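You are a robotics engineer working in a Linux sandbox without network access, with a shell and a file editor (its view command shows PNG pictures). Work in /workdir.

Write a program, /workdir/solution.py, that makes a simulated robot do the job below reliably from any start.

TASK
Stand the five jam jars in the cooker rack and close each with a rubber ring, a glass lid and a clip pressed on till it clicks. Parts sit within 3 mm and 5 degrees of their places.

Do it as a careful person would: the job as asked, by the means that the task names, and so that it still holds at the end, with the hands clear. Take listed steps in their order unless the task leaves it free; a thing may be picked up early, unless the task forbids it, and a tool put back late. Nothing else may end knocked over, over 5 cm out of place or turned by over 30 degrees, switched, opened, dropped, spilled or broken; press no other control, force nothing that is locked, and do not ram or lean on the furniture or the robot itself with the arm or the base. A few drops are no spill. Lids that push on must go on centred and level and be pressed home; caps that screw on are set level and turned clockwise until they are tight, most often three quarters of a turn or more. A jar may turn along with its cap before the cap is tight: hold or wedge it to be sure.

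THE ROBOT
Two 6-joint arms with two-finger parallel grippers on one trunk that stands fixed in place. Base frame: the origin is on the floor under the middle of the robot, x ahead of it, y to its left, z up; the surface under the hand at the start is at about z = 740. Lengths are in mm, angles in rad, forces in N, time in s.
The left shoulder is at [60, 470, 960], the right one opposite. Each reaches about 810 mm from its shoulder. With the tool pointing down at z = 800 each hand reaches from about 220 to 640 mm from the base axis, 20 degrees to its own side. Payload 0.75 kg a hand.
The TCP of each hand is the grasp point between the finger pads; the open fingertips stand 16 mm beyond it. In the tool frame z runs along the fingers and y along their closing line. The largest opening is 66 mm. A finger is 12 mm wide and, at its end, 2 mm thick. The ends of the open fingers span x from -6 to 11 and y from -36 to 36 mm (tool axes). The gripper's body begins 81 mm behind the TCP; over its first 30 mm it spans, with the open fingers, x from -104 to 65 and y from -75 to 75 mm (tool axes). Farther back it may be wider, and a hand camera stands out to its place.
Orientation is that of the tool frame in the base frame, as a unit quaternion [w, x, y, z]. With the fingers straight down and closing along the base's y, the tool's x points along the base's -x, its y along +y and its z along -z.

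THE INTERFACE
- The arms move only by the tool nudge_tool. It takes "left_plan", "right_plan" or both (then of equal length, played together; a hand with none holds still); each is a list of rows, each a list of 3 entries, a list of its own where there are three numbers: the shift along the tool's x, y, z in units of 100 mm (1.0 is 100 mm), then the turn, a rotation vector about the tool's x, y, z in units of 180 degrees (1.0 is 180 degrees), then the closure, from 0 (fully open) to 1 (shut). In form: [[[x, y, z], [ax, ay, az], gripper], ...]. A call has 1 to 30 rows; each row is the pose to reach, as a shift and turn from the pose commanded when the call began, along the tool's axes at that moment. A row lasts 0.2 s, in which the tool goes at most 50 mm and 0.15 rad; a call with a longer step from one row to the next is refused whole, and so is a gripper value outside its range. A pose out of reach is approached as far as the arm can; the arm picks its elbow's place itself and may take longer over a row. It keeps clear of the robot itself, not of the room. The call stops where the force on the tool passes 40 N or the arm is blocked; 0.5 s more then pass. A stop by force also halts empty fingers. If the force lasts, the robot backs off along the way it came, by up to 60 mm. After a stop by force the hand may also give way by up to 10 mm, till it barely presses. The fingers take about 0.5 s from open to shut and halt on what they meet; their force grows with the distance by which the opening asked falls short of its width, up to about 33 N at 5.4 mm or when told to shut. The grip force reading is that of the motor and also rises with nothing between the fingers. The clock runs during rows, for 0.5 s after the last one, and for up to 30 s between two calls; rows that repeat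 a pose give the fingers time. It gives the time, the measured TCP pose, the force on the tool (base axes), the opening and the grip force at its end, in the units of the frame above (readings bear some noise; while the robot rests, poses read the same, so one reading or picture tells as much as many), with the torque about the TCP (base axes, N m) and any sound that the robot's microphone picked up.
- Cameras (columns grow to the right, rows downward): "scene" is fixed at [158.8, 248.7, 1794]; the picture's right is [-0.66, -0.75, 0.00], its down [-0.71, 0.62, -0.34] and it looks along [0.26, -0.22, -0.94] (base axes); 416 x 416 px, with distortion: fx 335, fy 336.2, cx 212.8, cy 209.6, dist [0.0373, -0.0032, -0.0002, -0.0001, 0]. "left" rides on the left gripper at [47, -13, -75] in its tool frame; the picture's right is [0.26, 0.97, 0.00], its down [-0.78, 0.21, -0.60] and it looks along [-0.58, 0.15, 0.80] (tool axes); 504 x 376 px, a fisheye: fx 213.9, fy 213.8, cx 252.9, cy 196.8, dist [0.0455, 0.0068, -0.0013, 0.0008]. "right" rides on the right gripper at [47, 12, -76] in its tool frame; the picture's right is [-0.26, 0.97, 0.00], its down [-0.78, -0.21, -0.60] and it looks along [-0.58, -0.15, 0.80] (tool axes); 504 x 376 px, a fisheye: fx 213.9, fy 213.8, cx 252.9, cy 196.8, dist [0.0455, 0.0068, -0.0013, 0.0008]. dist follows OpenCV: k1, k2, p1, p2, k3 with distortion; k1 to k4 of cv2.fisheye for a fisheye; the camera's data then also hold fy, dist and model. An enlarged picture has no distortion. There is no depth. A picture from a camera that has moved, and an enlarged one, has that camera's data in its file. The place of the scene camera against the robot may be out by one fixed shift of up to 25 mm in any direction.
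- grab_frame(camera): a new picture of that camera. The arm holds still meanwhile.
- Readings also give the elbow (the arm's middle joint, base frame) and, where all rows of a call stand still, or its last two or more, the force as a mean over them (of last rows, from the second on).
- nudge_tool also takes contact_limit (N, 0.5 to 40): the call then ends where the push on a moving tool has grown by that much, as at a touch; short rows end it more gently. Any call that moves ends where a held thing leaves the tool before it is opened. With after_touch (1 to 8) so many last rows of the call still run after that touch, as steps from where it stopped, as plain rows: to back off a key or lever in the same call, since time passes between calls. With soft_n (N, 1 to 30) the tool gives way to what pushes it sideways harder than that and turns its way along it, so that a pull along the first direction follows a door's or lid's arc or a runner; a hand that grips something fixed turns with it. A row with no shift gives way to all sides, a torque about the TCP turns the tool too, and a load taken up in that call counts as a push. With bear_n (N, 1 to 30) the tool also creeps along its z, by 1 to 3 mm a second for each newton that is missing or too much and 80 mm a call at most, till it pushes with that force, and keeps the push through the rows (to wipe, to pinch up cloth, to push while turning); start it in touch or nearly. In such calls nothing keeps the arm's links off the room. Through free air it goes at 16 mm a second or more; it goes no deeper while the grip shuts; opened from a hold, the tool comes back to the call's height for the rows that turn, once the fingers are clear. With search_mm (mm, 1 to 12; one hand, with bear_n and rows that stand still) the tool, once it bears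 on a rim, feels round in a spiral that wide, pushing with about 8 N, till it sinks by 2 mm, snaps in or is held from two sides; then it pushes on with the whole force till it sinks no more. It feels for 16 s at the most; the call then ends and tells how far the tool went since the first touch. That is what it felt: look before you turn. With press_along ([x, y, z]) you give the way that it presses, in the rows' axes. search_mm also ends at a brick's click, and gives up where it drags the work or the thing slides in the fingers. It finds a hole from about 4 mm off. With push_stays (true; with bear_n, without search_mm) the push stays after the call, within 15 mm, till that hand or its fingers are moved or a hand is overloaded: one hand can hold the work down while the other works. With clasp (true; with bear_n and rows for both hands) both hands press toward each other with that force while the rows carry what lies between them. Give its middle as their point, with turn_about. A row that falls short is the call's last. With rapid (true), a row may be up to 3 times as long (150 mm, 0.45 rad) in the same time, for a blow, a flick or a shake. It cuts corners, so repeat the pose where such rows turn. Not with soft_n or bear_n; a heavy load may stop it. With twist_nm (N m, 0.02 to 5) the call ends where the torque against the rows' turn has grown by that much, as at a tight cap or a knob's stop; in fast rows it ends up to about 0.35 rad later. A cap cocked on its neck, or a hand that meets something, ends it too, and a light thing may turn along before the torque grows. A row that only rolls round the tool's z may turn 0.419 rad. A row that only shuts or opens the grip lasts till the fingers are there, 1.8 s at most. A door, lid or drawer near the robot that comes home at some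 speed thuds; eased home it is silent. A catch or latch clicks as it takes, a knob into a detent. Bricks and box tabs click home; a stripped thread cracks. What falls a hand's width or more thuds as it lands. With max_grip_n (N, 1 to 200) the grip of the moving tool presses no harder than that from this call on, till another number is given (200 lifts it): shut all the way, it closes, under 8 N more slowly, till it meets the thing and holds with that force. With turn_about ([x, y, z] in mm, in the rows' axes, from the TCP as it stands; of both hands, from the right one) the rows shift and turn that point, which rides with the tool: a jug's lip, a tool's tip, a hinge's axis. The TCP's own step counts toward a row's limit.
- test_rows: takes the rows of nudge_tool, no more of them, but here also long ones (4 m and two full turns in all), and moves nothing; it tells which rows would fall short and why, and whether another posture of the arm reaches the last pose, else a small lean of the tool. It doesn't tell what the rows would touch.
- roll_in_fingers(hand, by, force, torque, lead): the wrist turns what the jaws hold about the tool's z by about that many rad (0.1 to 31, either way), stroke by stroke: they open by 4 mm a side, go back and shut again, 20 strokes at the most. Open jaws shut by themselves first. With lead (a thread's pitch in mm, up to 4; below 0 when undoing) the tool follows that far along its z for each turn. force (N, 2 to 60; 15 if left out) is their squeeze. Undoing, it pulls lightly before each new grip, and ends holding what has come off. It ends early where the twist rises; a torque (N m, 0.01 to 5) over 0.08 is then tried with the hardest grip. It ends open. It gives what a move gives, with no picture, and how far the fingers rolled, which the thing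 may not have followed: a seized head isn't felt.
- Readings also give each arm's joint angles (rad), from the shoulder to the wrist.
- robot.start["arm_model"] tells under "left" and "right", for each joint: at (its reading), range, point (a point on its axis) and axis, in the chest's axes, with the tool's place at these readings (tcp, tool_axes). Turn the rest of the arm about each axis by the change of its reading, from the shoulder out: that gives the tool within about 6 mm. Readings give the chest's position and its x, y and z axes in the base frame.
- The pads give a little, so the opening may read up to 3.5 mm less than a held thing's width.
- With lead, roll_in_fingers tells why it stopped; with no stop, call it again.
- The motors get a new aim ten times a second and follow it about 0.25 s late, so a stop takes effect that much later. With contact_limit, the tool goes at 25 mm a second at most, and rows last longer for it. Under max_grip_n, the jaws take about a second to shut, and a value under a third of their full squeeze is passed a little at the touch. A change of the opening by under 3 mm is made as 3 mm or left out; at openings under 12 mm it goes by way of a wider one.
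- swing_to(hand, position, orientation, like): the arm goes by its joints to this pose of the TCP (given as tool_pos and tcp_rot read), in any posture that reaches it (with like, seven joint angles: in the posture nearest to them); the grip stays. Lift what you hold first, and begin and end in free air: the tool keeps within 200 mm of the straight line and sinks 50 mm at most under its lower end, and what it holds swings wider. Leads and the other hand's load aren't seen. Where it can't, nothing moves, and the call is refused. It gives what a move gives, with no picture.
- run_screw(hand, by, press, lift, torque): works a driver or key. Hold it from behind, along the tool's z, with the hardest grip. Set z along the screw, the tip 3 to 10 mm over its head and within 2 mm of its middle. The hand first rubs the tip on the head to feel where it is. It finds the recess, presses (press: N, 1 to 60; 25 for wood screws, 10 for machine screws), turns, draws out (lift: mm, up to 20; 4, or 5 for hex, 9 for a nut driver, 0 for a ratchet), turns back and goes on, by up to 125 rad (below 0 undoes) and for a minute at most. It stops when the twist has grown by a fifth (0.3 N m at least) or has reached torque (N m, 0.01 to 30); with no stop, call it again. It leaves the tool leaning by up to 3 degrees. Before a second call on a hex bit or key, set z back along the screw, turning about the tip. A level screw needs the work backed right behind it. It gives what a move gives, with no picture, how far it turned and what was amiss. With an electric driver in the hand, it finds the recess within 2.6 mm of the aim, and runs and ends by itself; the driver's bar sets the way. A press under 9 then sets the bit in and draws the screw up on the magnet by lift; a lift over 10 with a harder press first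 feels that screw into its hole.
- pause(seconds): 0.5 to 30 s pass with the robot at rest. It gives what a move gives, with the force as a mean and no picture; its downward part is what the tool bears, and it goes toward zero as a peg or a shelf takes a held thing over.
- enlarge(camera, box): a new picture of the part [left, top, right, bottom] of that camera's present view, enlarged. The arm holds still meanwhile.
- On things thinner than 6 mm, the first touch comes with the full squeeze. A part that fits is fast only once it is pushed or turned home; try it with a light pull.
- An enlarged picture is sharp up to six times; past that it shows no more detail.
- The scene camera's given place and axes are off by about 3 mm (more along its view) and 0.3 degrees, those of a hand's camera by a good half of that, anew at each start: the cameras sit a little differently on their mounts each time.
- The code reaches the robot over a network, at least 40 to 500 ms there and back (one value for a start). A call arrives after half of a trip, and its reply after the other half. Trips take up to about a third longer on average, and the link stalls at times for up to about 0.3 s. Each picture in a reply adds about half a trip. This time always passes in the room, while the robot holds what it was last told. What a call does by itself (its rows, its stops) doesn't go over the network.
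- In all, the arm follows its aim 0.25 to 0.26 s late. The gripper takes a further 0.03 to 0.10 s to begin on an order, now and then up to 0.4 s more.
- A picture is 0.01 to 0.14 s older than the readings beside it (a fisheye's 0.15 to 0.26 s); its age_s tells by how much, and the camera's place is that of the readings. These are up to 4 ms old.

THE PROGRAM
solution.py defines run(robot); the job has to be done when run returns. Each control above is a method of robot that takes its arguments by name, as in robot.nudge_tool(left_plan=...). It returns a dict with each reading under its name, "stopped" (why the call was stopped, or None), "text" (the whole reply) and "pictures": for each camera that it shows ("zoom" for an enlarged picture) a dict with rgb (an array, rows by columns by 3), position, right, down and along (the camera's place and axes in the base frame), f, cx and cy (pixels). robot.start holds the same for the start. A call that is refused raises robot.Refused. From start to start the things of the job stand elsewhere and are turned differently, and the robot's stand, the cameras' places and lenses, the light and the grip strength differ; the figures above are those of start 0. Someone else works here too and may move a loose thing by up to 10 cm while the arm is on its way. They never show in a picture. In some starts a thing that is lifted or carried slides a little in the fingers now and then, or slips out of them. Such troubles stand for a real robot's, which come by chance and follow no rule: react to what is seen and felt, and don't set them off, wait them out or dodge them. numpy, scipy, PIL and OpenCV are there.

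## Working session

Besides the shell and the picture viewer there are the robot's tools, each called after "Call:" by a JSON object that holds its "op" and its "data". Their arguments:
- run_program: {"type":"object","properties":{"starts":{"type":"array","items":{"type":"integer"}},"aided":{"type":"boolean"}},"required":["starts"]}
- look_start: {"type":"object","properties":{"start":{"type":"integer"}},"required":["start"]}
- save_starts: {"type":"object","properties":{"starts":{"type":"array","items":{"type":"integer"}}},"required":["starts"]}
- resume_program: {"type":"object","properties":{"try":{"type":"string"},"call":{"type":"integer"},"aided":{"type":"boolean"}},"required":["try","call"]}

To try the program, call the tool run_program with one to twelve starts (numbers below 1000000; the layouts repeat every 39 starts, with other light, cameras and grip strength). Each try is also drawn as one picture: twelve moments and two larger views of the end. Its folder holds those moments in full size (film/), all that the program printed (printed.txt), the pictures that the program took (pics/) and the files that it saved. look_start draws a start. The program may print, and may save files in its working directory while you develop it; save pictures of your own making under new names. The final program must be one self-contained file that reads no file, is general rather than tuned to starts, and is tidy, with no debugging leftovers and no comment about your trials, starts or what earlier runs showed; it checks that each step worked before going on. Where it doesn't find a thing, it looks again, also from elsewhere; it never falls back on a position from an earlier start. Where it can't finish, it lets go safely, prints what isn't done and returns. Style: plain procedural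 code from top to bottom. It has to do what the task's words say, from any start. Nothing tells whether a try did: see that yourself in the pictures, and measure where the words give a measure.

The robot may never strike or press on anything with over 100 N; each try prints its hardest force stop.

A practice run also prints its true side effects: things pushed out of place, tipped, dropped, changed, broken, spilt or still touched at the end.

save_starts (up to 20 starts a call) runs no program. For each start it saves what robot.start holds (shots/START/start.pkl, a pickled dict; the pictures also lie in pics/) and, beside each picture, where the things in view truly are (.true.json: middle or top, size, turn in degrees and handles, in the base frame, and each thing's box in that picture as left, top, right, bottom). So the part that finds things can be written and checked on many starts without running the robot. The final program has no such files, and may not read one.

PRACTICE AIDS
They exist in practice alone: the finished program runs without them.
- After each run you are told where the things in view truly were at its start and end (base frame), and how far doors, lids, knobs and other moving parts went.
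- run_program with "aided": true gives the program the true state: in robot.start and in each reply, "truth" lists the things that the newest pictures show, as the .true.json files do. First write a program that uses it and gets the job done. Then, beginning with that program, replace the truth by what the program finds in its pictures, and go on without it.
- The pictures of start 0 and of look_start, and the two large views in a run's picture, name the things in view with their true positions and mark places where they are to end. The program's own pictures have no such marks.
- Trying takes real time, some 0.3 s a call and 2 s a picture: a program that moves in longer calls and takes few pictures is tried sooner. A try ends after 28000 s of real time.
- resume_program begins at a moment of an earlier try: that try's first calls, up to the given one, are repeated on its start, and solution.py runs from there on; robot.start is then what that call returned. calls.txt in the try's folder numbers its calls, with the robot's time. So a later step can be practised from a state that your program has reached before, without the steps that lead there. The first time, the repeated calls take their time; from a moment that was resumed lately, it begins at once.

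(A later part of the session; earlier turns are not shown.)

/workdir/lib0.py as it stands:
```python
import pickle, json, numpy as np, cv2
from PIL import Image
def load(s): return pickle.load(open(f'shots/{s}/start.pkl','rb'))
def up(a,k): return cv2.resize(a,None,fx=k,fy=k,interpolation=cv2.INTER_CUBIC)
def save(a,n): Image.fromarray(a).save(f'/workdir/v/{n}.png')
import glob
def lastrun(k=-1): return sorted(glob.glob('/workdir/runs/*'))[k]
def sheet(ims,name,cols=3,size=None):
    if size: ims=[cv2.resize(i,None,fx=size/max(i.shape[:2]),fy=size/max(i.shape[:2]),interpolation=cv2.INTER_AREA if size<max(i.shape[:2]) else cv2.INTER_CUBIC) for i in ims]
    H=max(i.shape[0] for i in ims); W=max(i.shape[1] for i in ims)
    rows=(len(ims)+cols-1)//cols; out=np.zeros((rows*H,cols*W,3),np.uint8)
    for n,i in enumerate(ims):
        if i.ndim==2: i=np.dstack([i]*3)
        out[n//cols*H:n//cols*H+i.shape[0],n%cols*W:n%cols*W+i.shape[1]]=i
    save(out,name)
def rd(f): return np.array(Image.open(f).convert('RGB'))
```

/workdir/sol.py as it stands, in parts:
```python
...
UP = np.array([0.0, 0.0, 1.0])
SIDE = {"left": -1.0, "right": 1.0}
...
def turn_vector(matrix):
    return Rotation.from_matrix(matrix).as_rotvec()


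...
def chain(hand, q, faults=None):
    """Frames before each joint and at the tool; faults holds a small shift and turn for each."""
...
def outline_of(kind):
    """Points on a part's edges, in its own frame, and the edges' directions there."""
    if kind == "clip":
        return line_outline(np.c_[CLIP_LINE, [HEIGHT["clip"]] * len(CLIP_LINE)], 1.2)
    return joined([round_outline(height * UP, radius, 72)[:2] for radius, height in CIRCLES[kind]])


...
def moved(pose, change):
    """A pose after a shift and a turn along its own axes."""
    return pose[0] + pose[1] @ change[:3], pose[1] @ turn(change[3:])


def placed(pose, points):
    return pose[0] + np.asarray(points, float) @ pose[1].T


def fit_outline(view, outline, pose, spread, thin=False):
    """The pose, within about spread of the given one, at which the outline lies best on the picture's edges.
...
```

```bash
cd /workdir && R=$(ls -d runs/* | tail -1); echo $R; cut -c1-220 $R/out.txt | head -40
```

```text
runs/014_start6
[249] [0, 0, 0, 0, 0, 0] 283.0 [  -3.1    7.0   17.2    0.3    0.8   -4.1] J [  -3.7    8.9   16.3    0.1    2.3   -5.8]
[250]     284.2 [  -3.0    7.5   16.0    0.3    1.5   -4.0] J [  -3.7    8.9   16.3    0.1    0.3   -5.8]
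[251]     285.6 [  -2.9    8.2   15.0    0.2    1.9   -3.9] J [  -3.7    8.9   14.3    0.1    0.3   -5.8]
[252]     289.4 [  -2.5    7.9   15.7    1.1   -1.2   -3.9] J [  -3.7    8.9   12.3    0.1    0.3   -5.8]
[253] [20, 40, 25, 20, 20, 20] 290.5 [  12.1   45.7   31.4   23.1   16.1   10.6] J [  12.3   46.9   28.3   23.1   17.3   10.2]
[254]     291.8 [  12.4   45.8   32.4   23.0   15.0   11.1] J [  12.3   46.9   30.3   23.1   17.3   10.2]
[255]     293.0 [  13.2   46.0   32.9   22.7   14.4   12.1] J [  12.3   46.9   30.3   23.1   17.3   10.2]
[256]     296.7 [  14.0   46.2   35.3   21.4   14.4   13.6] J [  14.3   48.9   32.3   23.1   17.3   12.2]
[257] [20, 45, 30, 25, 25, 25] 297.9 [  14.4   51.2   35.7   25.6   22.6   27.5] J [  14.3   52.9   33.3   26.1   24.3   24.2]
[258]     299.1 [  14.8   50.7   37.6   25.7   21.3   25.9] J [  14.3   52.9   33.3   28.1   24.3   24.2]
[259]     300.4 [  14.2   51.1   36.1   27.3   24.0   24.4] J [  14.3   52.9   33.3   28.1   24.3   24.2]
[260]     304.1 [  14.2   52.3   37.6   28.7   23.1   23.6] J [  14.3   53.9   35.3   28.1   24.3   24.2]
[261] [-20, -40, -25, -20, -20, -20] 305.4 [ -17.7  -11.4   -5.6  -17.9  -14.3  -16.7] J [ -17.7   -9.1   -7.7  -15.9  -11.7  -19.8]
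[262]     306.6 [ -17.9  -11.4   -7.5  -17.7  -12.5  -17.1] J [ -17.7  -10.1   -7.7  -15.9  -11.7  -19.8]
[263]     307.9 [ -18.6  -12.4   -5.7  -16.3  -15.8  -18.5] J [ -18.7  -10.1   -9.7  -15.9  -11.7  -19.8]
[264]     311.6 [ -18.4  -12.6  -10.0  -17.4  -13.1  -17.9] J [ -18.7  -12.1  -11.7  -15.9  -11.7  -19.8]
[265] [-15, -15, -15, -15, -15, -15] 312.7 [ -19.1  -11.9   -8.1  -15.9  -14.1  -19.3] J [ -18.7  -10.1   -7.7  -15.9  -15.7  -19.8]
[266]     314.0 [ -19.1  -11.7   -6.6  -16.0  -15.8  -19.2] J [ -18.7  -10.1   -7.7  -15.9  -15.7  -19.8]
[267]     315.2 [ -18.5  -10.7   -6.7  -16.4  -16.6  -18.3] J [ -18.7   -9.1   -7.7  -15.9  -15.7  -19.8]
[268]     319.0 [ -19.4  -10.8   -3.4  -14.7  -18.1  -20.1] J [ -18.7   -9.1   -6.7  -15.9  -15.7  -19.8]
[269] [0, 0, 0, 0, 0, 0] 320.1 [  -8.8    1.6    9.5    3.0    2.0   -7.8] J [  -8.7    3.9    5.3    3.1    5.3   -8.8]
[270]     321.3 [  -8.4    2.5    8.0    2.3    5.4   -8.9] J [  -8.7    3.9    5.3    2.1    5.3   -8.8]
[271]     322.6 [  -8.2    2.7    8.8    2.2    4.4   -8.6] J [  -6.7    3.9    7.3    2.1    5.3   -8.8]
[272]     326.3 [  -7.5    2.9   10.2    3.1    4.5   -8.4] J [  -6.7    4.9    7.3    2.1    5.3   -7.8]
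[273] [5, 5, 5, 5, 5, 5] 327.4 [  -3.9    7.5   13.5    5.3    6.7   -5.3] J [  -3.7    8.9   11.3    5.1    7.3   -3.8]
[274]     328.7 [  -2.6    7.7   14.5    1.8    6.4   -0.1] J [  -3.7    8.9   12.3    5.1    7.3   -3.8]
[275]     329.9 [  -2.3    8.0   15.9    1.6    4.8    0.4] J [  -3.7    8.9   12.3    5.1    7.3   -3.8]
[276]     333.6 [  -2.0    8.6   16.5    3.2    5.3   -2.2] J [  -1.7   10.9   14.3    5.1    7.3   -3.8]
[276] [0.152, -0.333, 0.928, 0.066] [405.4, -95.9, 899.2] time: 333.6
left_tool_pos: [308.2, 566.0, 1014.1]
left_tcp_rot: [0.052, -0.142, 0.988, -0.025]
left_force: [1.1, 0.0, 0.2]
left_mean force: [0.1, 0.1, 0.09]
left_moment: [0.0, -0.04, 0.01]
left_finger_gap: 65.8
left_grasp_force: 0.0
left_joint angles: [-0.428, -0.351, 0.0, 2.087, 0.08, 1.321, -0.159]
left_elbow: [17.0, 449.9, 1262.0]
right_tool_pos: [405.4, -95.9, 899.2]
right_tcp_rot: [0.152, -0.333, 0.928, 0.066]
```

```bash
cd /workdir && cat > t9.py <<'E'
import pickle,sys
from sol import *
from lib0 import *
np.set_printoptions(precision=1,suppress=True,linewidth=220)
L=[e for e in pickle.load(open('runs/013_start6/log.pkl','rb')) if 'cmd' in e and 294<=e['call']<=303]
def jac(h,q):
    fr=chain(h,q); s=SIDE[h]; ax=[s*fr[0][1][:,2],fr[1][1][:,1],fr[2][1][:,1],s*fr[3][1][:,2],fr[4][1][:,1],s*fr[5][1][:,2]]
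    return np.array([np.cross(a,fr[6][0]-f[0]) for a,f in zip(ax,fr)]).T
for e in L:
    F=np.array(e['rep'].get('left_mean force',e['rep']['left_force'])); print(e['call'],(e['cmd'][-1]-e['q'])*1e3,'tau',-jac('left',e['q']).T@F/1e3,F,e['rep']['left_moment'])
V=[v for v in pickle.load(open('runs/013_start6/views.pkl','rb')) if 'fit' in v]
pts,al=outline_of('clip'); n=np.cross(al,UP)
O=np.vstack([pts+.4*n,pts-.4*n,pts-14*UP+.4*n,pts-14*UP-.4*n]),np.vstack([al]*4)
h0=None; rng=np.random.default_rng(0)
for v in V[1:]:
    t=v['tool']
    if h0 is None: h0=(t[1].T@(v['fit'][0]-t[0]),t[1].T@v['fit'][1])
    out=[]
    for k in range(3):
        g=moved((placed(t,h0[0]),t[1]@h0[1]),rng.uniform(-1,1,6)*[2.5,.5,2.5,.02,.1,.02])
        p,q=fit_outline(v,O,g,[4,1,4,.04,.15,.04]); out.append(f"{t[1].T@(p[0]-t[0])-h0[0]} {np.degrees(turn_vector(t[1].T@p[1]@h0[1].T))} {q:.2f}")
    print(v['call'],*out)
E
OMP_NUM_THREADS=1 python3 t9.py
```

```text
294 [ -3.   -8.   -3.8  13.    0.5 -15.8] tau [-0.2  1.1  0.3 -0.1 -0.3  0. ] [-1.   0.8  2. ] [0.01, -0.02, 0.02]
295 [ -1.1  -6.5  -2.2  13.1  -3.  -15.3] tau [ 0.1  1.   0.4 -0.1 -0.1  0. ] [-0.4  0.9  1.9] [0.02, 0.07, -0.04]
296 [ -0.7  -0.9  -4.5  11.3  -1.8 -15.5] tau [ 0.   2.9  0.6 -0.2 -0.7 -0. ] [-2.8  3.9  5.8] [0.11, 0.04, 0.02]
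298 [ 1.   2.1 -5.   1.  -4.2 -8.4] tau [ 0.1  3.7  1.  -0.3 -0.8  0. ] [-3.   4.2  7.3] [0.08, 0.09, -0.01]
299 [  0.6   7.   -4.5   2.9  -3.2 -12. ] tau [ 0.2  5.   1.2 -0.3 -1.  -0. ] [-4.2  6.2  9.9] [0.12, 0.09, -0.01]
300 [  1.5  10.   -2.3   3.1  -7.4 -15.5] tau [ 0.3  6.3  2.  -0.5 -1.2 -0. ] [-4.2  6.4 12.1] [0.1, 0.11, 0.06]
302 [  0.8  13.7  -0.4  -1.9  -6.2 -16.3] tau [ 0.1  7.2  1.9 -0.5 -1.5 -0. ] [-5.8  8.2 14.1] [0.09, 0.17, 0.05]
303 [  2.8  15.6   1.5  -1.5 -11.5 -17.2] tau [ 0.1  8.4  2.6 -0.7 -1.7  0. ] [-5.9  8.1 16.1] [0.21, 0.25, 0.01]
267 [ 0.1 -0.1  0. ] [1.3 0.8 0.6] 0.92 [ 0.1 -0.1  0. ] [0.7 1.1 0.3] 0.88 [ 0.1 -0.1  0. ] [1.3 0.7 0.6] 0.90
278 [ 0.2 -0.1  0.2] [1.1 1.  0.5] 0.77 [ 0.2 -0.   0.1] [0.7 1.  0.3] 0.77 [ 0.2 -0.   0.2] [0.9 1.1 0.4] 0.77
289 [ 0.2 -0.   0.1] [0.7 1.  0.4] 0.77 [ 0.2 -0.   0.2] [0.7 1.  0.3] 0.78 [ 0.2 -0.   0.2] [0.7 1.1 0.4] 0.78
293 [ 0.3 -0.1  0.2] [1.  1.6 0.4] 0.81 [ 0.3 -0.1  0.2] [1.1 1.6 0.5] 0.81 [ 0.3 -0.1  0.2] [1.3 1.6 0.6] 0.82
297 [ 0.2 -0.   0.3] [0.7 1.5 0.2] 0.83 [ 0.2 -0.   0.4] [0.7 1.5 0.3] 0.83 [ 0.3 -0.   0.3] [0.5 1.5 0.1] 0.84
301 [0.2 0.  0.1] [0.9 0.9 0.1] 0.83 [0.2 0.  0.2] [0.6 0.9 0.2] 0.81 [ 0.2 -0.   0.1] [0.9 0.9 0.3] 0.82
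304 [0.1 0.1 0.2] [0.6 1.  0. ] 0.82 [0.1 0.1 0.2] [ 0.3  1.  -0.1] 0.84 [0.1 0.1 0.2] [ 0.4  0.8 -0.1] 0.84
```

```bash
cd /workdir && ls && wc -l src/* exp/* && cat build.sh && cat src/a_core.py
```

```text
__pycache__
build.sh
cal.pkl
cal1.py
cal2.py
cal3.py
dev_base.py
dev_vis.py
exp
geo1.py
geo2.py
geo3.py
geo4.py
geo5.py
geo6.py
lib0.py
pics
rackviews.pkl
runs
shots
show.py
sol.py
solution.py
src
start0
t1.py
t2.py
t3.py
t4.py
t5.py
t6.py
t7.py
t8.py
t9.py
v
  374 src/a_core.py
  136 src/b_rack.py
  149 src/c_parts.py
   43 src/dev.py
   32 exp/common.py
   29 exp/e1.py
   14 exp/e2.py
    9 exp/e3.py
   22 exp/e4.py
    9 exp/e5.py
  817 total
#!/bin/bash
cd /workdir; cat src/[a-z]_*.py src/dev.py exp/common.py $1 > solution.py; cat src/[a-z]_*.py > sol.py; python3 -m py_compile solution.py
"""Stand five jam jars in the cooker rack and close each with a ring, a lid and a clip."""
import cv2
import numpy as np
from scipy.optimize import least_squares
from scipy.spatial.transform import Rotation

# ---------------------------------------------------------------- geometry (mm, rad)

TABLE = 740.0
UP = np.array([0.0, 0.0, 1.0])
SIDE = {"left": -1.0, "right": 1.0}
UPPER_ARM = np.array([60.0, 0.0, 300.0])
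FOREARM = 300.0
HAND = 199.75
JOINT_LOW = np.array([-2.9, -1.7, 0.45, -2.0, -1.7, -2.95])
JOINT_HIGH = np.array([2.9, 1.19, 2.95, 2.0, 2.12, 2.95])


def turn(vector):
    return cv2.Rodrigues(np.asarray(vector, float))[0]


def turn_vector(matrix):
    return Rotation.from_matrix(matrix).as_rotvec()


def rot_y(angle):
    c, s = np.cos(angle), np.sin(angle)
    return np.array([[c, 0, s], [0, 1, 0], [-s, 0, c]])


def rot_z(angle):
    c, s = np.cos(angle), np.sin(angle)
    return np.array([[c, -s, 0], [s, c, 0], [0, 0, 1]])


def wrap(angle):
    return (angle + np.pi) % (2 * np.pi) - np.pi


def heading(vector):
    return np.arctan2(vector[1], vector[0])


def flat(angle):
    return np.array([np.cos(angle), np.sin(angle), 0.0])


def at_height(point, z):
    return np.array([point[0], point[1], z], float)


def apart(a, b):
    return np.hypot(a[0] - b[0], a[1] - b[1])


def aim(azimuth, lean):
    """Tool axes with the fingers down, leaning by lean toward azimuth and closing level."""
    return rot_z(azimuth) @ rot_y(np.pi - lean)


def blend(a, b, part):
    return a[0] + (b[0] - a[0]) * part, turn(turn_vector(b[1] @ a[1].T) * part) @ a[1]


def circle(centre, radius, count=24):
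    angles = (np.arange(count) + 0.5) * 2 * np.pi / count
    return np.asarray(centre, float) + radius * np.stack([np.cos(angles), np.sin(angles), 0 * angles], 1)


# ---------------------------------------------------------------- arm model

def shoulder(hand):
    return np.array([60.0, -470.0 * SIDE[hand], 960.0])


def chain(hand, q, faults=None):
    """Frames before each joint and at the tool; faults holds a small shift and turn for each."""
    s = SIDE[hand]
    turns = [rot_z(s * q[0]), rot_y(q[1]), rot_y(q[2]), rot_z(s * q[3]), rot_y(q[4]), rot_z(s * q[5]), np.eye(3)]
    links = [0 * UP, UPPER_ARM, FOREARM * UP, 0 * UP, 0 * UP, HAND * UP, 0 * UP]
    place, axes, frames = shoulder(hand), np.eye(3), []
    for k in range(7):
        if faults is not None:
            place, axes = place + axes @ faults[k, :3], axes @ turn(faults[k, 3:])
        frames.append((place, axes))
        axes = axes @ turns[k]
        place = place + axes @ links[k]
    return frames


def tool_at(hand, q, faults=None):
    return chain(hand, q, faults)[-1]


def joints_for(hand, pose, like=None):
    """Joint angles for a pose as the motors read it, with the wrist turned as in like; out of reach, the arm is straight."""
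    s, upper, bend = SIDE[hand], np.linalg.norm(UPPER_ARM), np.arctan2(UPPER_ARM[0], UPPER_ARM[2])
    wrist = pose[0] - HAND * pose[1][:, 2] - shoulder(hand)
    elbow = np.arccos(np.clip((wrist @ wrist - upper ** 2 - FOREARM ** 2) / (2 * upper * FOREARM), -1, 1))
    lift = np.arctan2(np.hypot(*wrist[:2]), wrist[2]) - np.arctan2(FOREARM * np.sin(elbow), upper + FOREARM * np.cos(elbow))
    m = (rot_z(heading(wrist)) @ rot_y(lift + elbow)).T @ pose[1]
    roll = 0.0 if like is None else s * like[3]
    sign = 1.0 if m[0, 2] * np.cos(roll) + m[1, 2] * np.sin(roll) > (-0.3 * abs(m[1, 2]) if like is None else 0) else -1.0
    return np.array([s * heading(wrist), lift - bend, elbow + bend, s * np.arctan2(sign * m[1, 2], sign * m[0, 2]),
                     sign * np.arccos(np.clip(m[2, 2], -1, 1)), s * np.arctan2(sign * m[2, 1], -sign * m[2, 0])])


ARM = {}
FAULT_SPREAD = np.array([[40, 40, 8, .006, .006, .08],
                         [1.5, 1.5, 1.5, .005, .025, .005],
                         [1.5, 1.5, 1.5, .005, .025, .005],
                         [2, 2, 1.5, .008, .008, .06],
                         [2, 2, 1.5, .005, .06, .005],
                         [1.5, 1.5, 1.5, .005, .005, .06],
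                         [2, 2, 2, .004, .004, .004]])


def true_pose(hand):
    arm = ARM[hand]
    return tool_at(hand, arm["q"], arm["faults"])


def reading_for(hand, pose, like=None):
    """What the motors must read for the tool to be truly at this pose."""
    read = pose
    for _ in range(5):
        q = joints_for(hand, read, like)
        plain, real = tool_at(hand, q), tool_at(hand, q, ARM[hand]["faults"])
        read = pose[0] + plain[0] - real[0], pose[1] @ real[1].T @ plain[1]
    return read


def joint_margin(hand, pose):
    q = joints_for(hand, reading_for(hand, pose))
    return min((q - JOINT_LOW).min(), (JOINT_HIGH - q).min(), abs(q[4]) - 0.22)


def fit_faults(hand):
    """Fit the arm's faults to all poses at which its camera was truly located."""
    arm = ARM[hand]
    faults = arm["faults"].copy()
    for _ in range(5):
        rows, misses = [np.diag(1 / FAULT_SPREAD.ravel())], [-(faults / FAULT_SPREAD).ravel()]
        for q, seen in arm["located"]:
            frames = chain(hand, q, faults)
            place, axes = frames[-1]
            slope = np.hstack([np.block([[a, np.cross(a.T, place - p).T], [0 * a, a]]) for p, a in frames])
            weight = np.array([2.5, 2.5, 2.5, 500, 500, 500])
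            miss = np.r_[seen[0] - place, turn_vector(seen[1] @ axes.T)] * weight
            trust = 1.0 if arm["rough"] else min(1.0, (4.0 / (np.linalg.norm(miss) + 1e-9)) ** 0.5)
            rows.append(trust * slope * weight[:, None])
            misses.append(trust * miss)
        faults += np.linalg.lstsq(np.vstack(rows), np.hstack(misses), rcond=None)[0].reshape(7, 6)
        arm["rough"] = False
    arm["faults"] = faults


# ---------------------------------------------------------------- motion

def take_readings(reply):
    for hand in SIDE:
        w, x, y, z = reply[hand + "_tcp_rot"]
        read = np.array(reply[hand + "_tool_pos"], float), Rotation.from_quat([x, y, z, w]).as_matrix()
        ARM[hand].update(read=read, q=joints_for(hand, read, np.delete(reply[hand + "_joint angles"], 2)), gap=reply[hand + "_finger_gap"],
                         force=np.array(reply.get(hand + "_mean force", reply[hand + "_force"])))
    return reply


def set_up_arms(robot):
    for hand in SIDE:
        ARM[hand] = dict(faults=np.zeros((7, 6)), located=[], rough=True, closure=0.0,
                         lag=np.array([[0, -22, -9, 0, 0, 0], [5.5, 13, 5, 3, 2, 4]]).T * 1e-3,
                         doubt=np.array([np.eye(2) * 0.003 ** 2] * 6))
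    take_readings(robot.start)
    for hand, arm in ARM.items():
        view = as_view(robot.start["pictures"][hand])
        place, axes = arm["sent"] = arm["read"]
        arm["lens"] = view
        arm["mount"] = axes.T @ (view["place"] - place), axes.T @ view["axes"]


def lag_scale(hand, q):
    """The shoulder sags and rubs the more, the farther out the wrist is."""
    return np.array([1, max(apart(chain(hand, q)[4][0], shoulder(hand)), 220) / 520, 1, 1, 1, 1])


def lag_for(hand, q, way):
    """How far each joint's command must lead it; way runs from -1 (back) over 0 (at rest) to 1."""
    sag, rub = ARM[hand]["lag"].T
    return (sag + way * rub) * lag_scale(hand, q)


def learn_lag(hand, start, way):
    """Filter each moved joint's sag and friction from where it came to rest."""
    arm = ARM[hand]
    seen = (joints_for(hand, arm["sent"], arm["q"]) - arm["q"]) / lag_scale(hand, arm["q"])
    for j in np.flatnonzero(((arm["q"] - start) * way > 0.002) & (abs(way) == 1)):
        slope, doubt = np.array([1, way[j]]), arm["doubt"][j]
        gain = doubt @ slope / (slope @ doubt @ slope + 0.0007 ** 2)
        arm["lag"][j] += gain * np.clip(seen[j] - slope @ arm["lag"][j], -0.015, 0.015)
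        doubt -= np.outer(gain, slope @ doubt)


def send(robot, hand, poses, closures=None, **options):
    """Play commanded poses, cut into rows that the robot accepts."""
    arm = ARM[hand]
    closures = closures or [arm["closure"]] * len(poses)
    steps, before = [], arm["sent"]
    for pose, closure in zip(poses, closures):
        count = 1 + int(max(np.linalg.norm(pose[0] - before[0]) / 48, np.linalg.norm(turn_vector(pose[1] @ before[1].T)) / 0.14))
        steps += [(blend(before, pose, (k + 1) / count), closure) for k in range(count)]
        before = pose
    for first in range(0, len(steps), 30):
        place, axes = arm["sent"]
        part = steps[first:first + 30]
        rows = [[(axes.T @ (p - place) / 100).tolist(), (turn_vector(axes.T @ a) / np.pi).tolist(), float(c)] for (p, a), c in part]
        reply = take_readings(robot.nudge_tool(**{hand + "_plan": rows}, **options))
        arm["sent"], arm["closure"] = part[-1]
        if "commanded pose is now the measured" in reply["text"]:
            arm["sent"] = arm["read"]
        if reply["stopped"]:
            break
    return reply


def follow(robot, hand, goals, step=35.0, **options):
    """Go through true poses on straight lines, leading each joint by its sag and friction."""
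    arm = ARM[hand]
    before, first, poses = arm["read"], arm["q"], []
    q = first
    for goal in goals:
        goal, start = reading_for(hand, goal, q), q
        count = 1 + int(max(np.linalg.norm(goal[0] - before[0]) / step, np.linalg.norm(turn_vector(goal[1] @ before[1].T)) / 0.11))
        for k in range(count):
            q, q_before = joints_for(hand, blend(before, goal, (k + 1) / count), q), q
            way = np.clip((q - q_before) * count / 0.0015, -1, 1)
            poses.append(tool_at(hand, q + lag_for(hand, q, way)))
        before = goal
    reply = send(robot, hand, poses + poses[-1:], **options)
    arm["doubt"] += np.diag([1, 0.05]) * (0.0004 + min(0.003, 0.015 * abs(q - first).max())) ** 2
    if not reply["stopped"] and abs(arm["q"][4]) > 0.2 and arm["q"][2] > 0.42 and not arm.get("touching"):
        learn_lag(hand, start, way)
    return reply


def settle(robot, hand, goal, within=0.7, tries=6):
    """Bring the tool to a true pose in free air, correcting till the readings agree."""
    for _ in range(tries):
        miss = true_pose(hand)[0] - goal[0]
        twist = np.linalg.norm(turn_vector(true_pose(hand)[1] @ goal[1].T))
        if np.hypot(*miss[:2]) < within and abs(miss[2]) < 1.6 * within and twist < 0.015:
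            return True
        if follow(robot, hand, [goal], step=15.0)["stopped"]:
            break
    return False


def set_gap(robot, hand, gap, **options):
    """Ask the fingers for this opening and wait for them."""
    closure = float(np.clip(1 - gap / 66.0, 0, 1))
    return send(robot, hand, [ARM[hand]["sent"]] * 3, [closure] * 3, **options)


def swing(robot, hand, goal):
    """Move the hand by its joints, through free air."""
    arm = ARM[hand]
    q = joints_for(hand, reading_for(hand, goal))
    q = q + lag_for(hand, q, np.sign(q - arm["q"]))
    place, axes = tool_at(hand, q)
    x, y, z, w = Rotation.from_matrix(axes).as_quat().tolist()
    reply = take_readings(robot.swing_to(hand=hand, position=place.tolist(), orientation=[w, x, y, z], like=np.insert(q, 2, 0).tolist()))
    arm["sent"] = arm["read"] if reply["stopped"] else (place, axes)
    arm["doubt"] += np.diag([1, 0.05]) * 0.003 ** 2
    return send(robot, hand, [arm["sent"]])


# ---------------------------------------------------------------- cameras

def as_view(picture):
    return dict(picture, place=np.array(picture["position"], float),
                axes=turn(turn_vector(np.array([picture["right"], picture["down"], picture["along"]], float).T)))


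def project(view, points):
    d = (np.asarray(points, float) - view["place"]) @ view["axes"]
    k = view.get("dist")
    if view.get("model") == "fisheye":
        radius = np.hypot(d[..., 0], d[..., 1]) + 1e-9
        angle = np.arctan2(radius, d[..., 2])
        gain = angle * np.polyval([k[3], k[2], k[1], k[0], 1], angle ** 2) / radius
    else:
        gain = 1 / np.maximum(d[..., 2], 1e-3)
        if k is not None:
            gain = gain * np.polyval([k[1], k[0], 1], np.minimum((d[..., 0] ** 2 + d[..., 1] ** 2) * gain ** 2, 2))
    return np.stack([view["cx"] + view["f"] * gain * d[..., 0], view["cy"] + view.get("fy", view["f"]) * gain * d[..., 1]], -1)


def seen_from(view, hand, pose):
    """The same picture with its camera put where it is when the tool has this pose."""
    place, axes = ARM[hand]["mount"]
    return dict(view, place=pose[0] + pose[1] @ place, axes=pose[1] @ axes)


def tool_of(view, hand):
    place, axes = ARM[hand]["mount"]
    tool_axes = view["axes"] @ axes.T
    return view["place"] - tool_axes @ place, tool_axes


def look(robot, hand, points, margin=8):
    """An enlarged picture of these points from the hand's camera, at its true place."""
    pixels = project(seen_from(ARM[hand]["lens"], hand, true_pose(hand)), points)
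    low = np.clip(pixels.min(0) - margin, [45, 0], [420, 330])
    high = np.clip(pixels.max(0) + margin, low + 30, [460, 375])
    view = as_view(robot.enlarge(camera=hand, box=[int(v) for v in (*low, *high)])["pictures"]["zoom"])
    arm = ARM[hand]
    q = joints_for(hand, (arm["read"][0], view["axes"] @ arm["mount"][1].T), arm["q"])
    return dict(seen_from(view, hand, tool_at(hand, q, arm["faults"])), hand=hand, q=q)


def sample(image, pixels):
    grid = pixels.reshape(-1, pixels.shape[-2], 2).astype(np.float32)
    values = cv2.remap(image, grid[..., 0], grid[..., 1], cv2.INTER_LINEAR, borderMode=cv2.BORDER_CONSTANT, borderValue=[np.nan] * 4)
    return values.reshape(pixels.shape[:-1] + image.shape[2:])


def plan_grid(centre, half, grain):
    steps = np.arange(-half, half + grain / 2, grain)
    x, y = np.meshgrid(steps, steps, indexing="ij")
    return np.stack([x, y, 0 * x], -1) + centre


def brightness(view, blur=0.7):
    return cv2.GaussianBlur(view["rgb"].astype(np.float32).mean(2), (0, 0), blur)


def shifted(view, change):
    return dict(view, place=view["place"] + change[:3], axes=turn(change[3:]) @ view["axes"])


def outline_pixels(view, points, along, outward):
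    """Pixels of outline points, and the unit normals there that point outward."""
    pixels = project(view, points)
    step = project(view, points + 0.1 * along) - pixels
    normals = np.stack([step[:, 1], -step[:, 0]], 1)
    normals /= np.linalg.norm(normals, axis=1)[:, None] + 1e-12
    side = ((project(view, points + 0.1 * outward) - pixels) * normals).sum(1)
    return pixels, normals * np.where(side > 0, 1, -1)[:, None]


def find_edges(image, pixels, normals, reach, least, ridge=False):
    """Along each normal, where the image falls most steeply, or where it has a thin bright line."""
    offsets = np.arange(-reach - 2, reach + 2.01, 0.5)
    values = sample(image, pixels[:, None] + normals[:, None] * offsets[None, :, None])
    if ridge:
        strength = values[:, 4:-4] - np.maximum(values[:, :-8], values[:, 8:])
    else:
        strength = values[:, 2:-6] - values[:, 6:-2]
    strength, offsets = np.nan_to_num(strength), offsets[4:-4]
    best = np.argmax(strength * (1 - 0.4 * (offsets / reach) ** 2), 1)
    inner = np.clip(best, 1, len(offsets) - 2)
    a, b, c = (strength[np.arange(len(pixels)), inner + k] for k in (-1, 0, 1))
    offset = offsets[inner] + 0.5 * np.clip(0.5 * (a - c) / np.minimum(a - 2 * b + c, -1e-6), -1, 1)
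    return pixels + normals * offset[:, None], (best == inner) & (b > least)


def round_outline(centre, radius, count, sign=1):
    outward = circle(0 * UP, 1, count)
    return centre + radius * outward, np.cross(UP, outward), sign * outward


def joined(outlines):
    return [np.vstack(part) for part in zip(*outlines)]
```

```bash
cd /workdir && cat src/b_rack.py
```

```text
# ---------------------------------------------------------------- the rack as a landmark

PLATE = TABLE + 8.0
PLATE_RADIUS = 112.85
SOCKET_TOP = PLATE + 16.0
SOCKETS = np.array([76 * flat(np.pi / 2 + k * 2 * np.pi / 5) for k in range(5)])
HOLES = np.vstack([SOCKETS * 16 / 76, SOCKETS * 34 / 76, -SOCKETS * 34 / 76])
RACK = {}


def on_rack(points):
    return RACK["centre"] + np.asarray(points, float) @ rot_z(RACK["yaw"]).T


def match_holes(view, near, within, yaws):
    """Match the rack's holes near a point; gives their model points, where they seem to be, and the rack's yaw."""
    grid = plan_grid(near, within, 0.7)
    plan = cv2.GaussianBlur(np.nan_to_num(sample(view["rgb"].astype(np.float32).min(2), project(view, grid))), (0, 0), 1.5)
    around = np.min([np.roll(plan, np.round(8 * flat(a)[:2]).astype(int), (0, 1)) for a in np.arange(8) * np.pi / 4], 0)
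    depth = np.clip(around - plan, 0, None)
    peaks = np.argwhere((depth == cv2.dilate(depth, np.ones((11, 11)))) & (depth > 12))
    peaks = peaks[np.argsort(-depth[tuple(peaks.T)])[:25]]
    if len(peaks) < 7:
        return None
    spots = grid[tuple(peaks.T)]
    best = 0.0, None, None
    for yaw in yaws:
        for size in (0.9, 0.95, 1, 1.05, 1.1):
            pattern = size * HOLES @ rot_z(yaw).T
            tries = pattern[None, None] + (spots[:, None] - pattern[None, :5])[:, :, None]
            gaps = np.linalg.norm(tries.reshape(-1, 15, 1, 3) - spots, axis=3)
            scores = np.exp(-gaps.min(2) ** 2 / 18).sum(1)
            if scores.max() > best[0]:
                best = scores.max(), gaps[scores.argmax()], yaw
    found = best[1].min(1) < 6
    if found.sum() < 9:
        return None
    return HOLES[found], spots[best[1].argmin(1)[found]], best[2]


def locate_on_rack(view, spread, reaches):
    """Shift the view's camera till the plate's edge and holes fit; also gives how many points of each fit."""
    image = brightness(view)
    points, along, outward = joined([round_outline(RACK["centre"], PLATE_RADIUS, 120)]
                                    + [round_outline(hole, 2.8, 8, -1) for hole in on_rack(HOLES)])
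    change, scale = np.zeros(6), np.r_[[spread] * 3, [spread / 200] * 3]
    for reach in reaches:
        pixels, normals = outline_pixels(shifted(view, change), points, along, outward)
        edges, good = find_edges(image, pixels, normals, reach, 12)
        edges[120:], good[120:] = find_edges(image, pixels[120:], normals[120:], min(reach, 4), 12)

        def misses(change):
            return ((project(shifted(view, change), points) - edges) * normals).sum(1)

        change = least_squares(lambda c: np.r_[misses(c)[good], 0.3 * c / scale], change, loss="cauchy",
                               f_scale=max(0.3, reach / 8), x_scale=scale).x
    fits = good & (abs(misses(change)) < 0.7)
    return shifted(view, change), fits[:120].sum(), fits[120:].sum()


def locate_afresh(view):
    """The true place of a camera that sees the empty rack and may be centimetres off."""
    match = match_holes(view, RACK["centre"], 110, RACK["yaw"] + np.radians([-12, -8, -4, 0, 4, 8, 12]))
    if match is None:
        return None
    change = least_squares(lambda c: np.r_[(project(shifted(view, c), on_rack(match[0])) - project(view, match[1])).ravel(), c[:3] / 8, c[3:] / 0.06],
                           np.zeros(6), loss="soft_l1", x_scale=[1, 1, 1, .01, .01, .01]).x
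    view, on_edge, on_holes = locate_on_rack(shifted(view, change), 30, (14, 7, 3, 2))
    return view if on_edge > 55 and on_holes > 70 else None


def pose_looking_at(hand, point, azimuth, lean, distance, raised=0.42, roll=0.0):
    """A tool pose whose camera has the point this far away, raised above the picture's middle."""
    axes = aim(azimuth, lean) @ rot_z(roll)
    place, camera_axes = ARM[hand]["mount"]
    ray = axes @ camera_axes @ [0, -np.sin(raised), np.cos(raised)]
    return point - distance * ray - axes @ place, axes


def vantage(hand, point, distance, swivel=0.0, lean=0.15, raised=0.42, roll=0.0):
    """The most upright pose in easy reach from which the hand's camera sees the point, or None."""
    azimuth = heading(point - shoulder(hand)) + swivel
    for lean in np.r_[np.arange(lean, 1.0, 0.09), np.arange(lean, -0.3, -0.09)]:
        pose = pose_looking_at(hand, point, azimuth, lean, distance, raised, roll)
        if joint_margin(hand, pose) > 0.05:
            return pose
    return None


def find_rack(robot):
    """Look over the table's middle till the rack's pattern of holes shows."""
    for hand, x, y in (("left", 480, 0), ("right", 480, 0), ("left", 480, 180), ("right", 480, -180), ("left", 360, 0), ("right", 600, 0)):
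        spot = np.array([x, y, PLATE])
        swing(robot, hand, vantage(hand, spot, 340, lean=0.3))
        match = match_holes(look(robot, hand, circle(spot, 190)), spot, 200, np.radians(np.arange(-126, -54, 4)))
        if match is not None:
            RACK.update(centre=(match[1] - match[0] @ rot_z(match[2]).T).mean(0), yaw=match[2])
            return hand
        park(robot, hand)
    return None


def measure_fingers(robot, hand):
    """See where the open fingertips truly are against the camera, and put the TCP there."""
    arm = ARM[hand]
    outlines = [line_outline(np.array([[9, s * 32.85, 16], [-1.35, s * 32.85, 16], [-10.9, s * 35.6, -10]]), 0.8) for s in (-1, 1)]
    view = look(robot, hand, placed(true_pose(hand), joined(outlines)[0]), 20)
    view = seen_from(view, hand, (0 * UP, np.eye(3)))
    (shift, _), found = fit_outline(view, joined(outlines), (-arm["faults"][6, :3], np.eye(3)), [3, 3, 4, 0, 0, 0])
    if found > 0.6:
        arm["mount"] = arm["mount"][0] - shift, arm["mount"][1]
        arm["located"] = [(q, (placed(seen, shift), seen[1])) for q, seen in arm["located"]]
        arm["faults"][6, :3] += shift
    return found > 0.6


def calibrate(robot, hand):
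    """Look at the rack from many postures, and learn how the arm differs from its readings."""
    arm = ARM[hand]
    for swivel, lean, distance, roll in ((0, 10, 300, 0), (0, 35, 270, 0), (35, 30, 300, 0), (60, 25, 290, 0), (20, 15, 260, 60),
                                         (0, 40, 350, 0), (-35, 30, 300, 0), (-60, 25, 290, 0), (-20, 15, 260, -60), (0, 25, 240, 0)):
        pose = vantage(hand, RACK["centre"], distance, np.radians(swivel), np.radians(lean), roll=np.radians(roll))
        if pose is None or pose[0][2] < TABLE + 125:
            continue
        swing(robot, hand, pose)
        view = locate_afresh(look(robot, hand, circle(RACK["centre"], 115), 25 if arm["rough"] else 8))
        if view is not None:
            arm["located"].append((view["q"], tool_of(view, hand)))
            fit_faults(hand)
    return len(arm["located"]) >= 4


def park(robot, hand):
    swing(robot, hand, (np.array([260.0, -560.0 * SIDE[hand], 1010.0]), aim(-0.3 * SIDE[hand], 0.1)))
```

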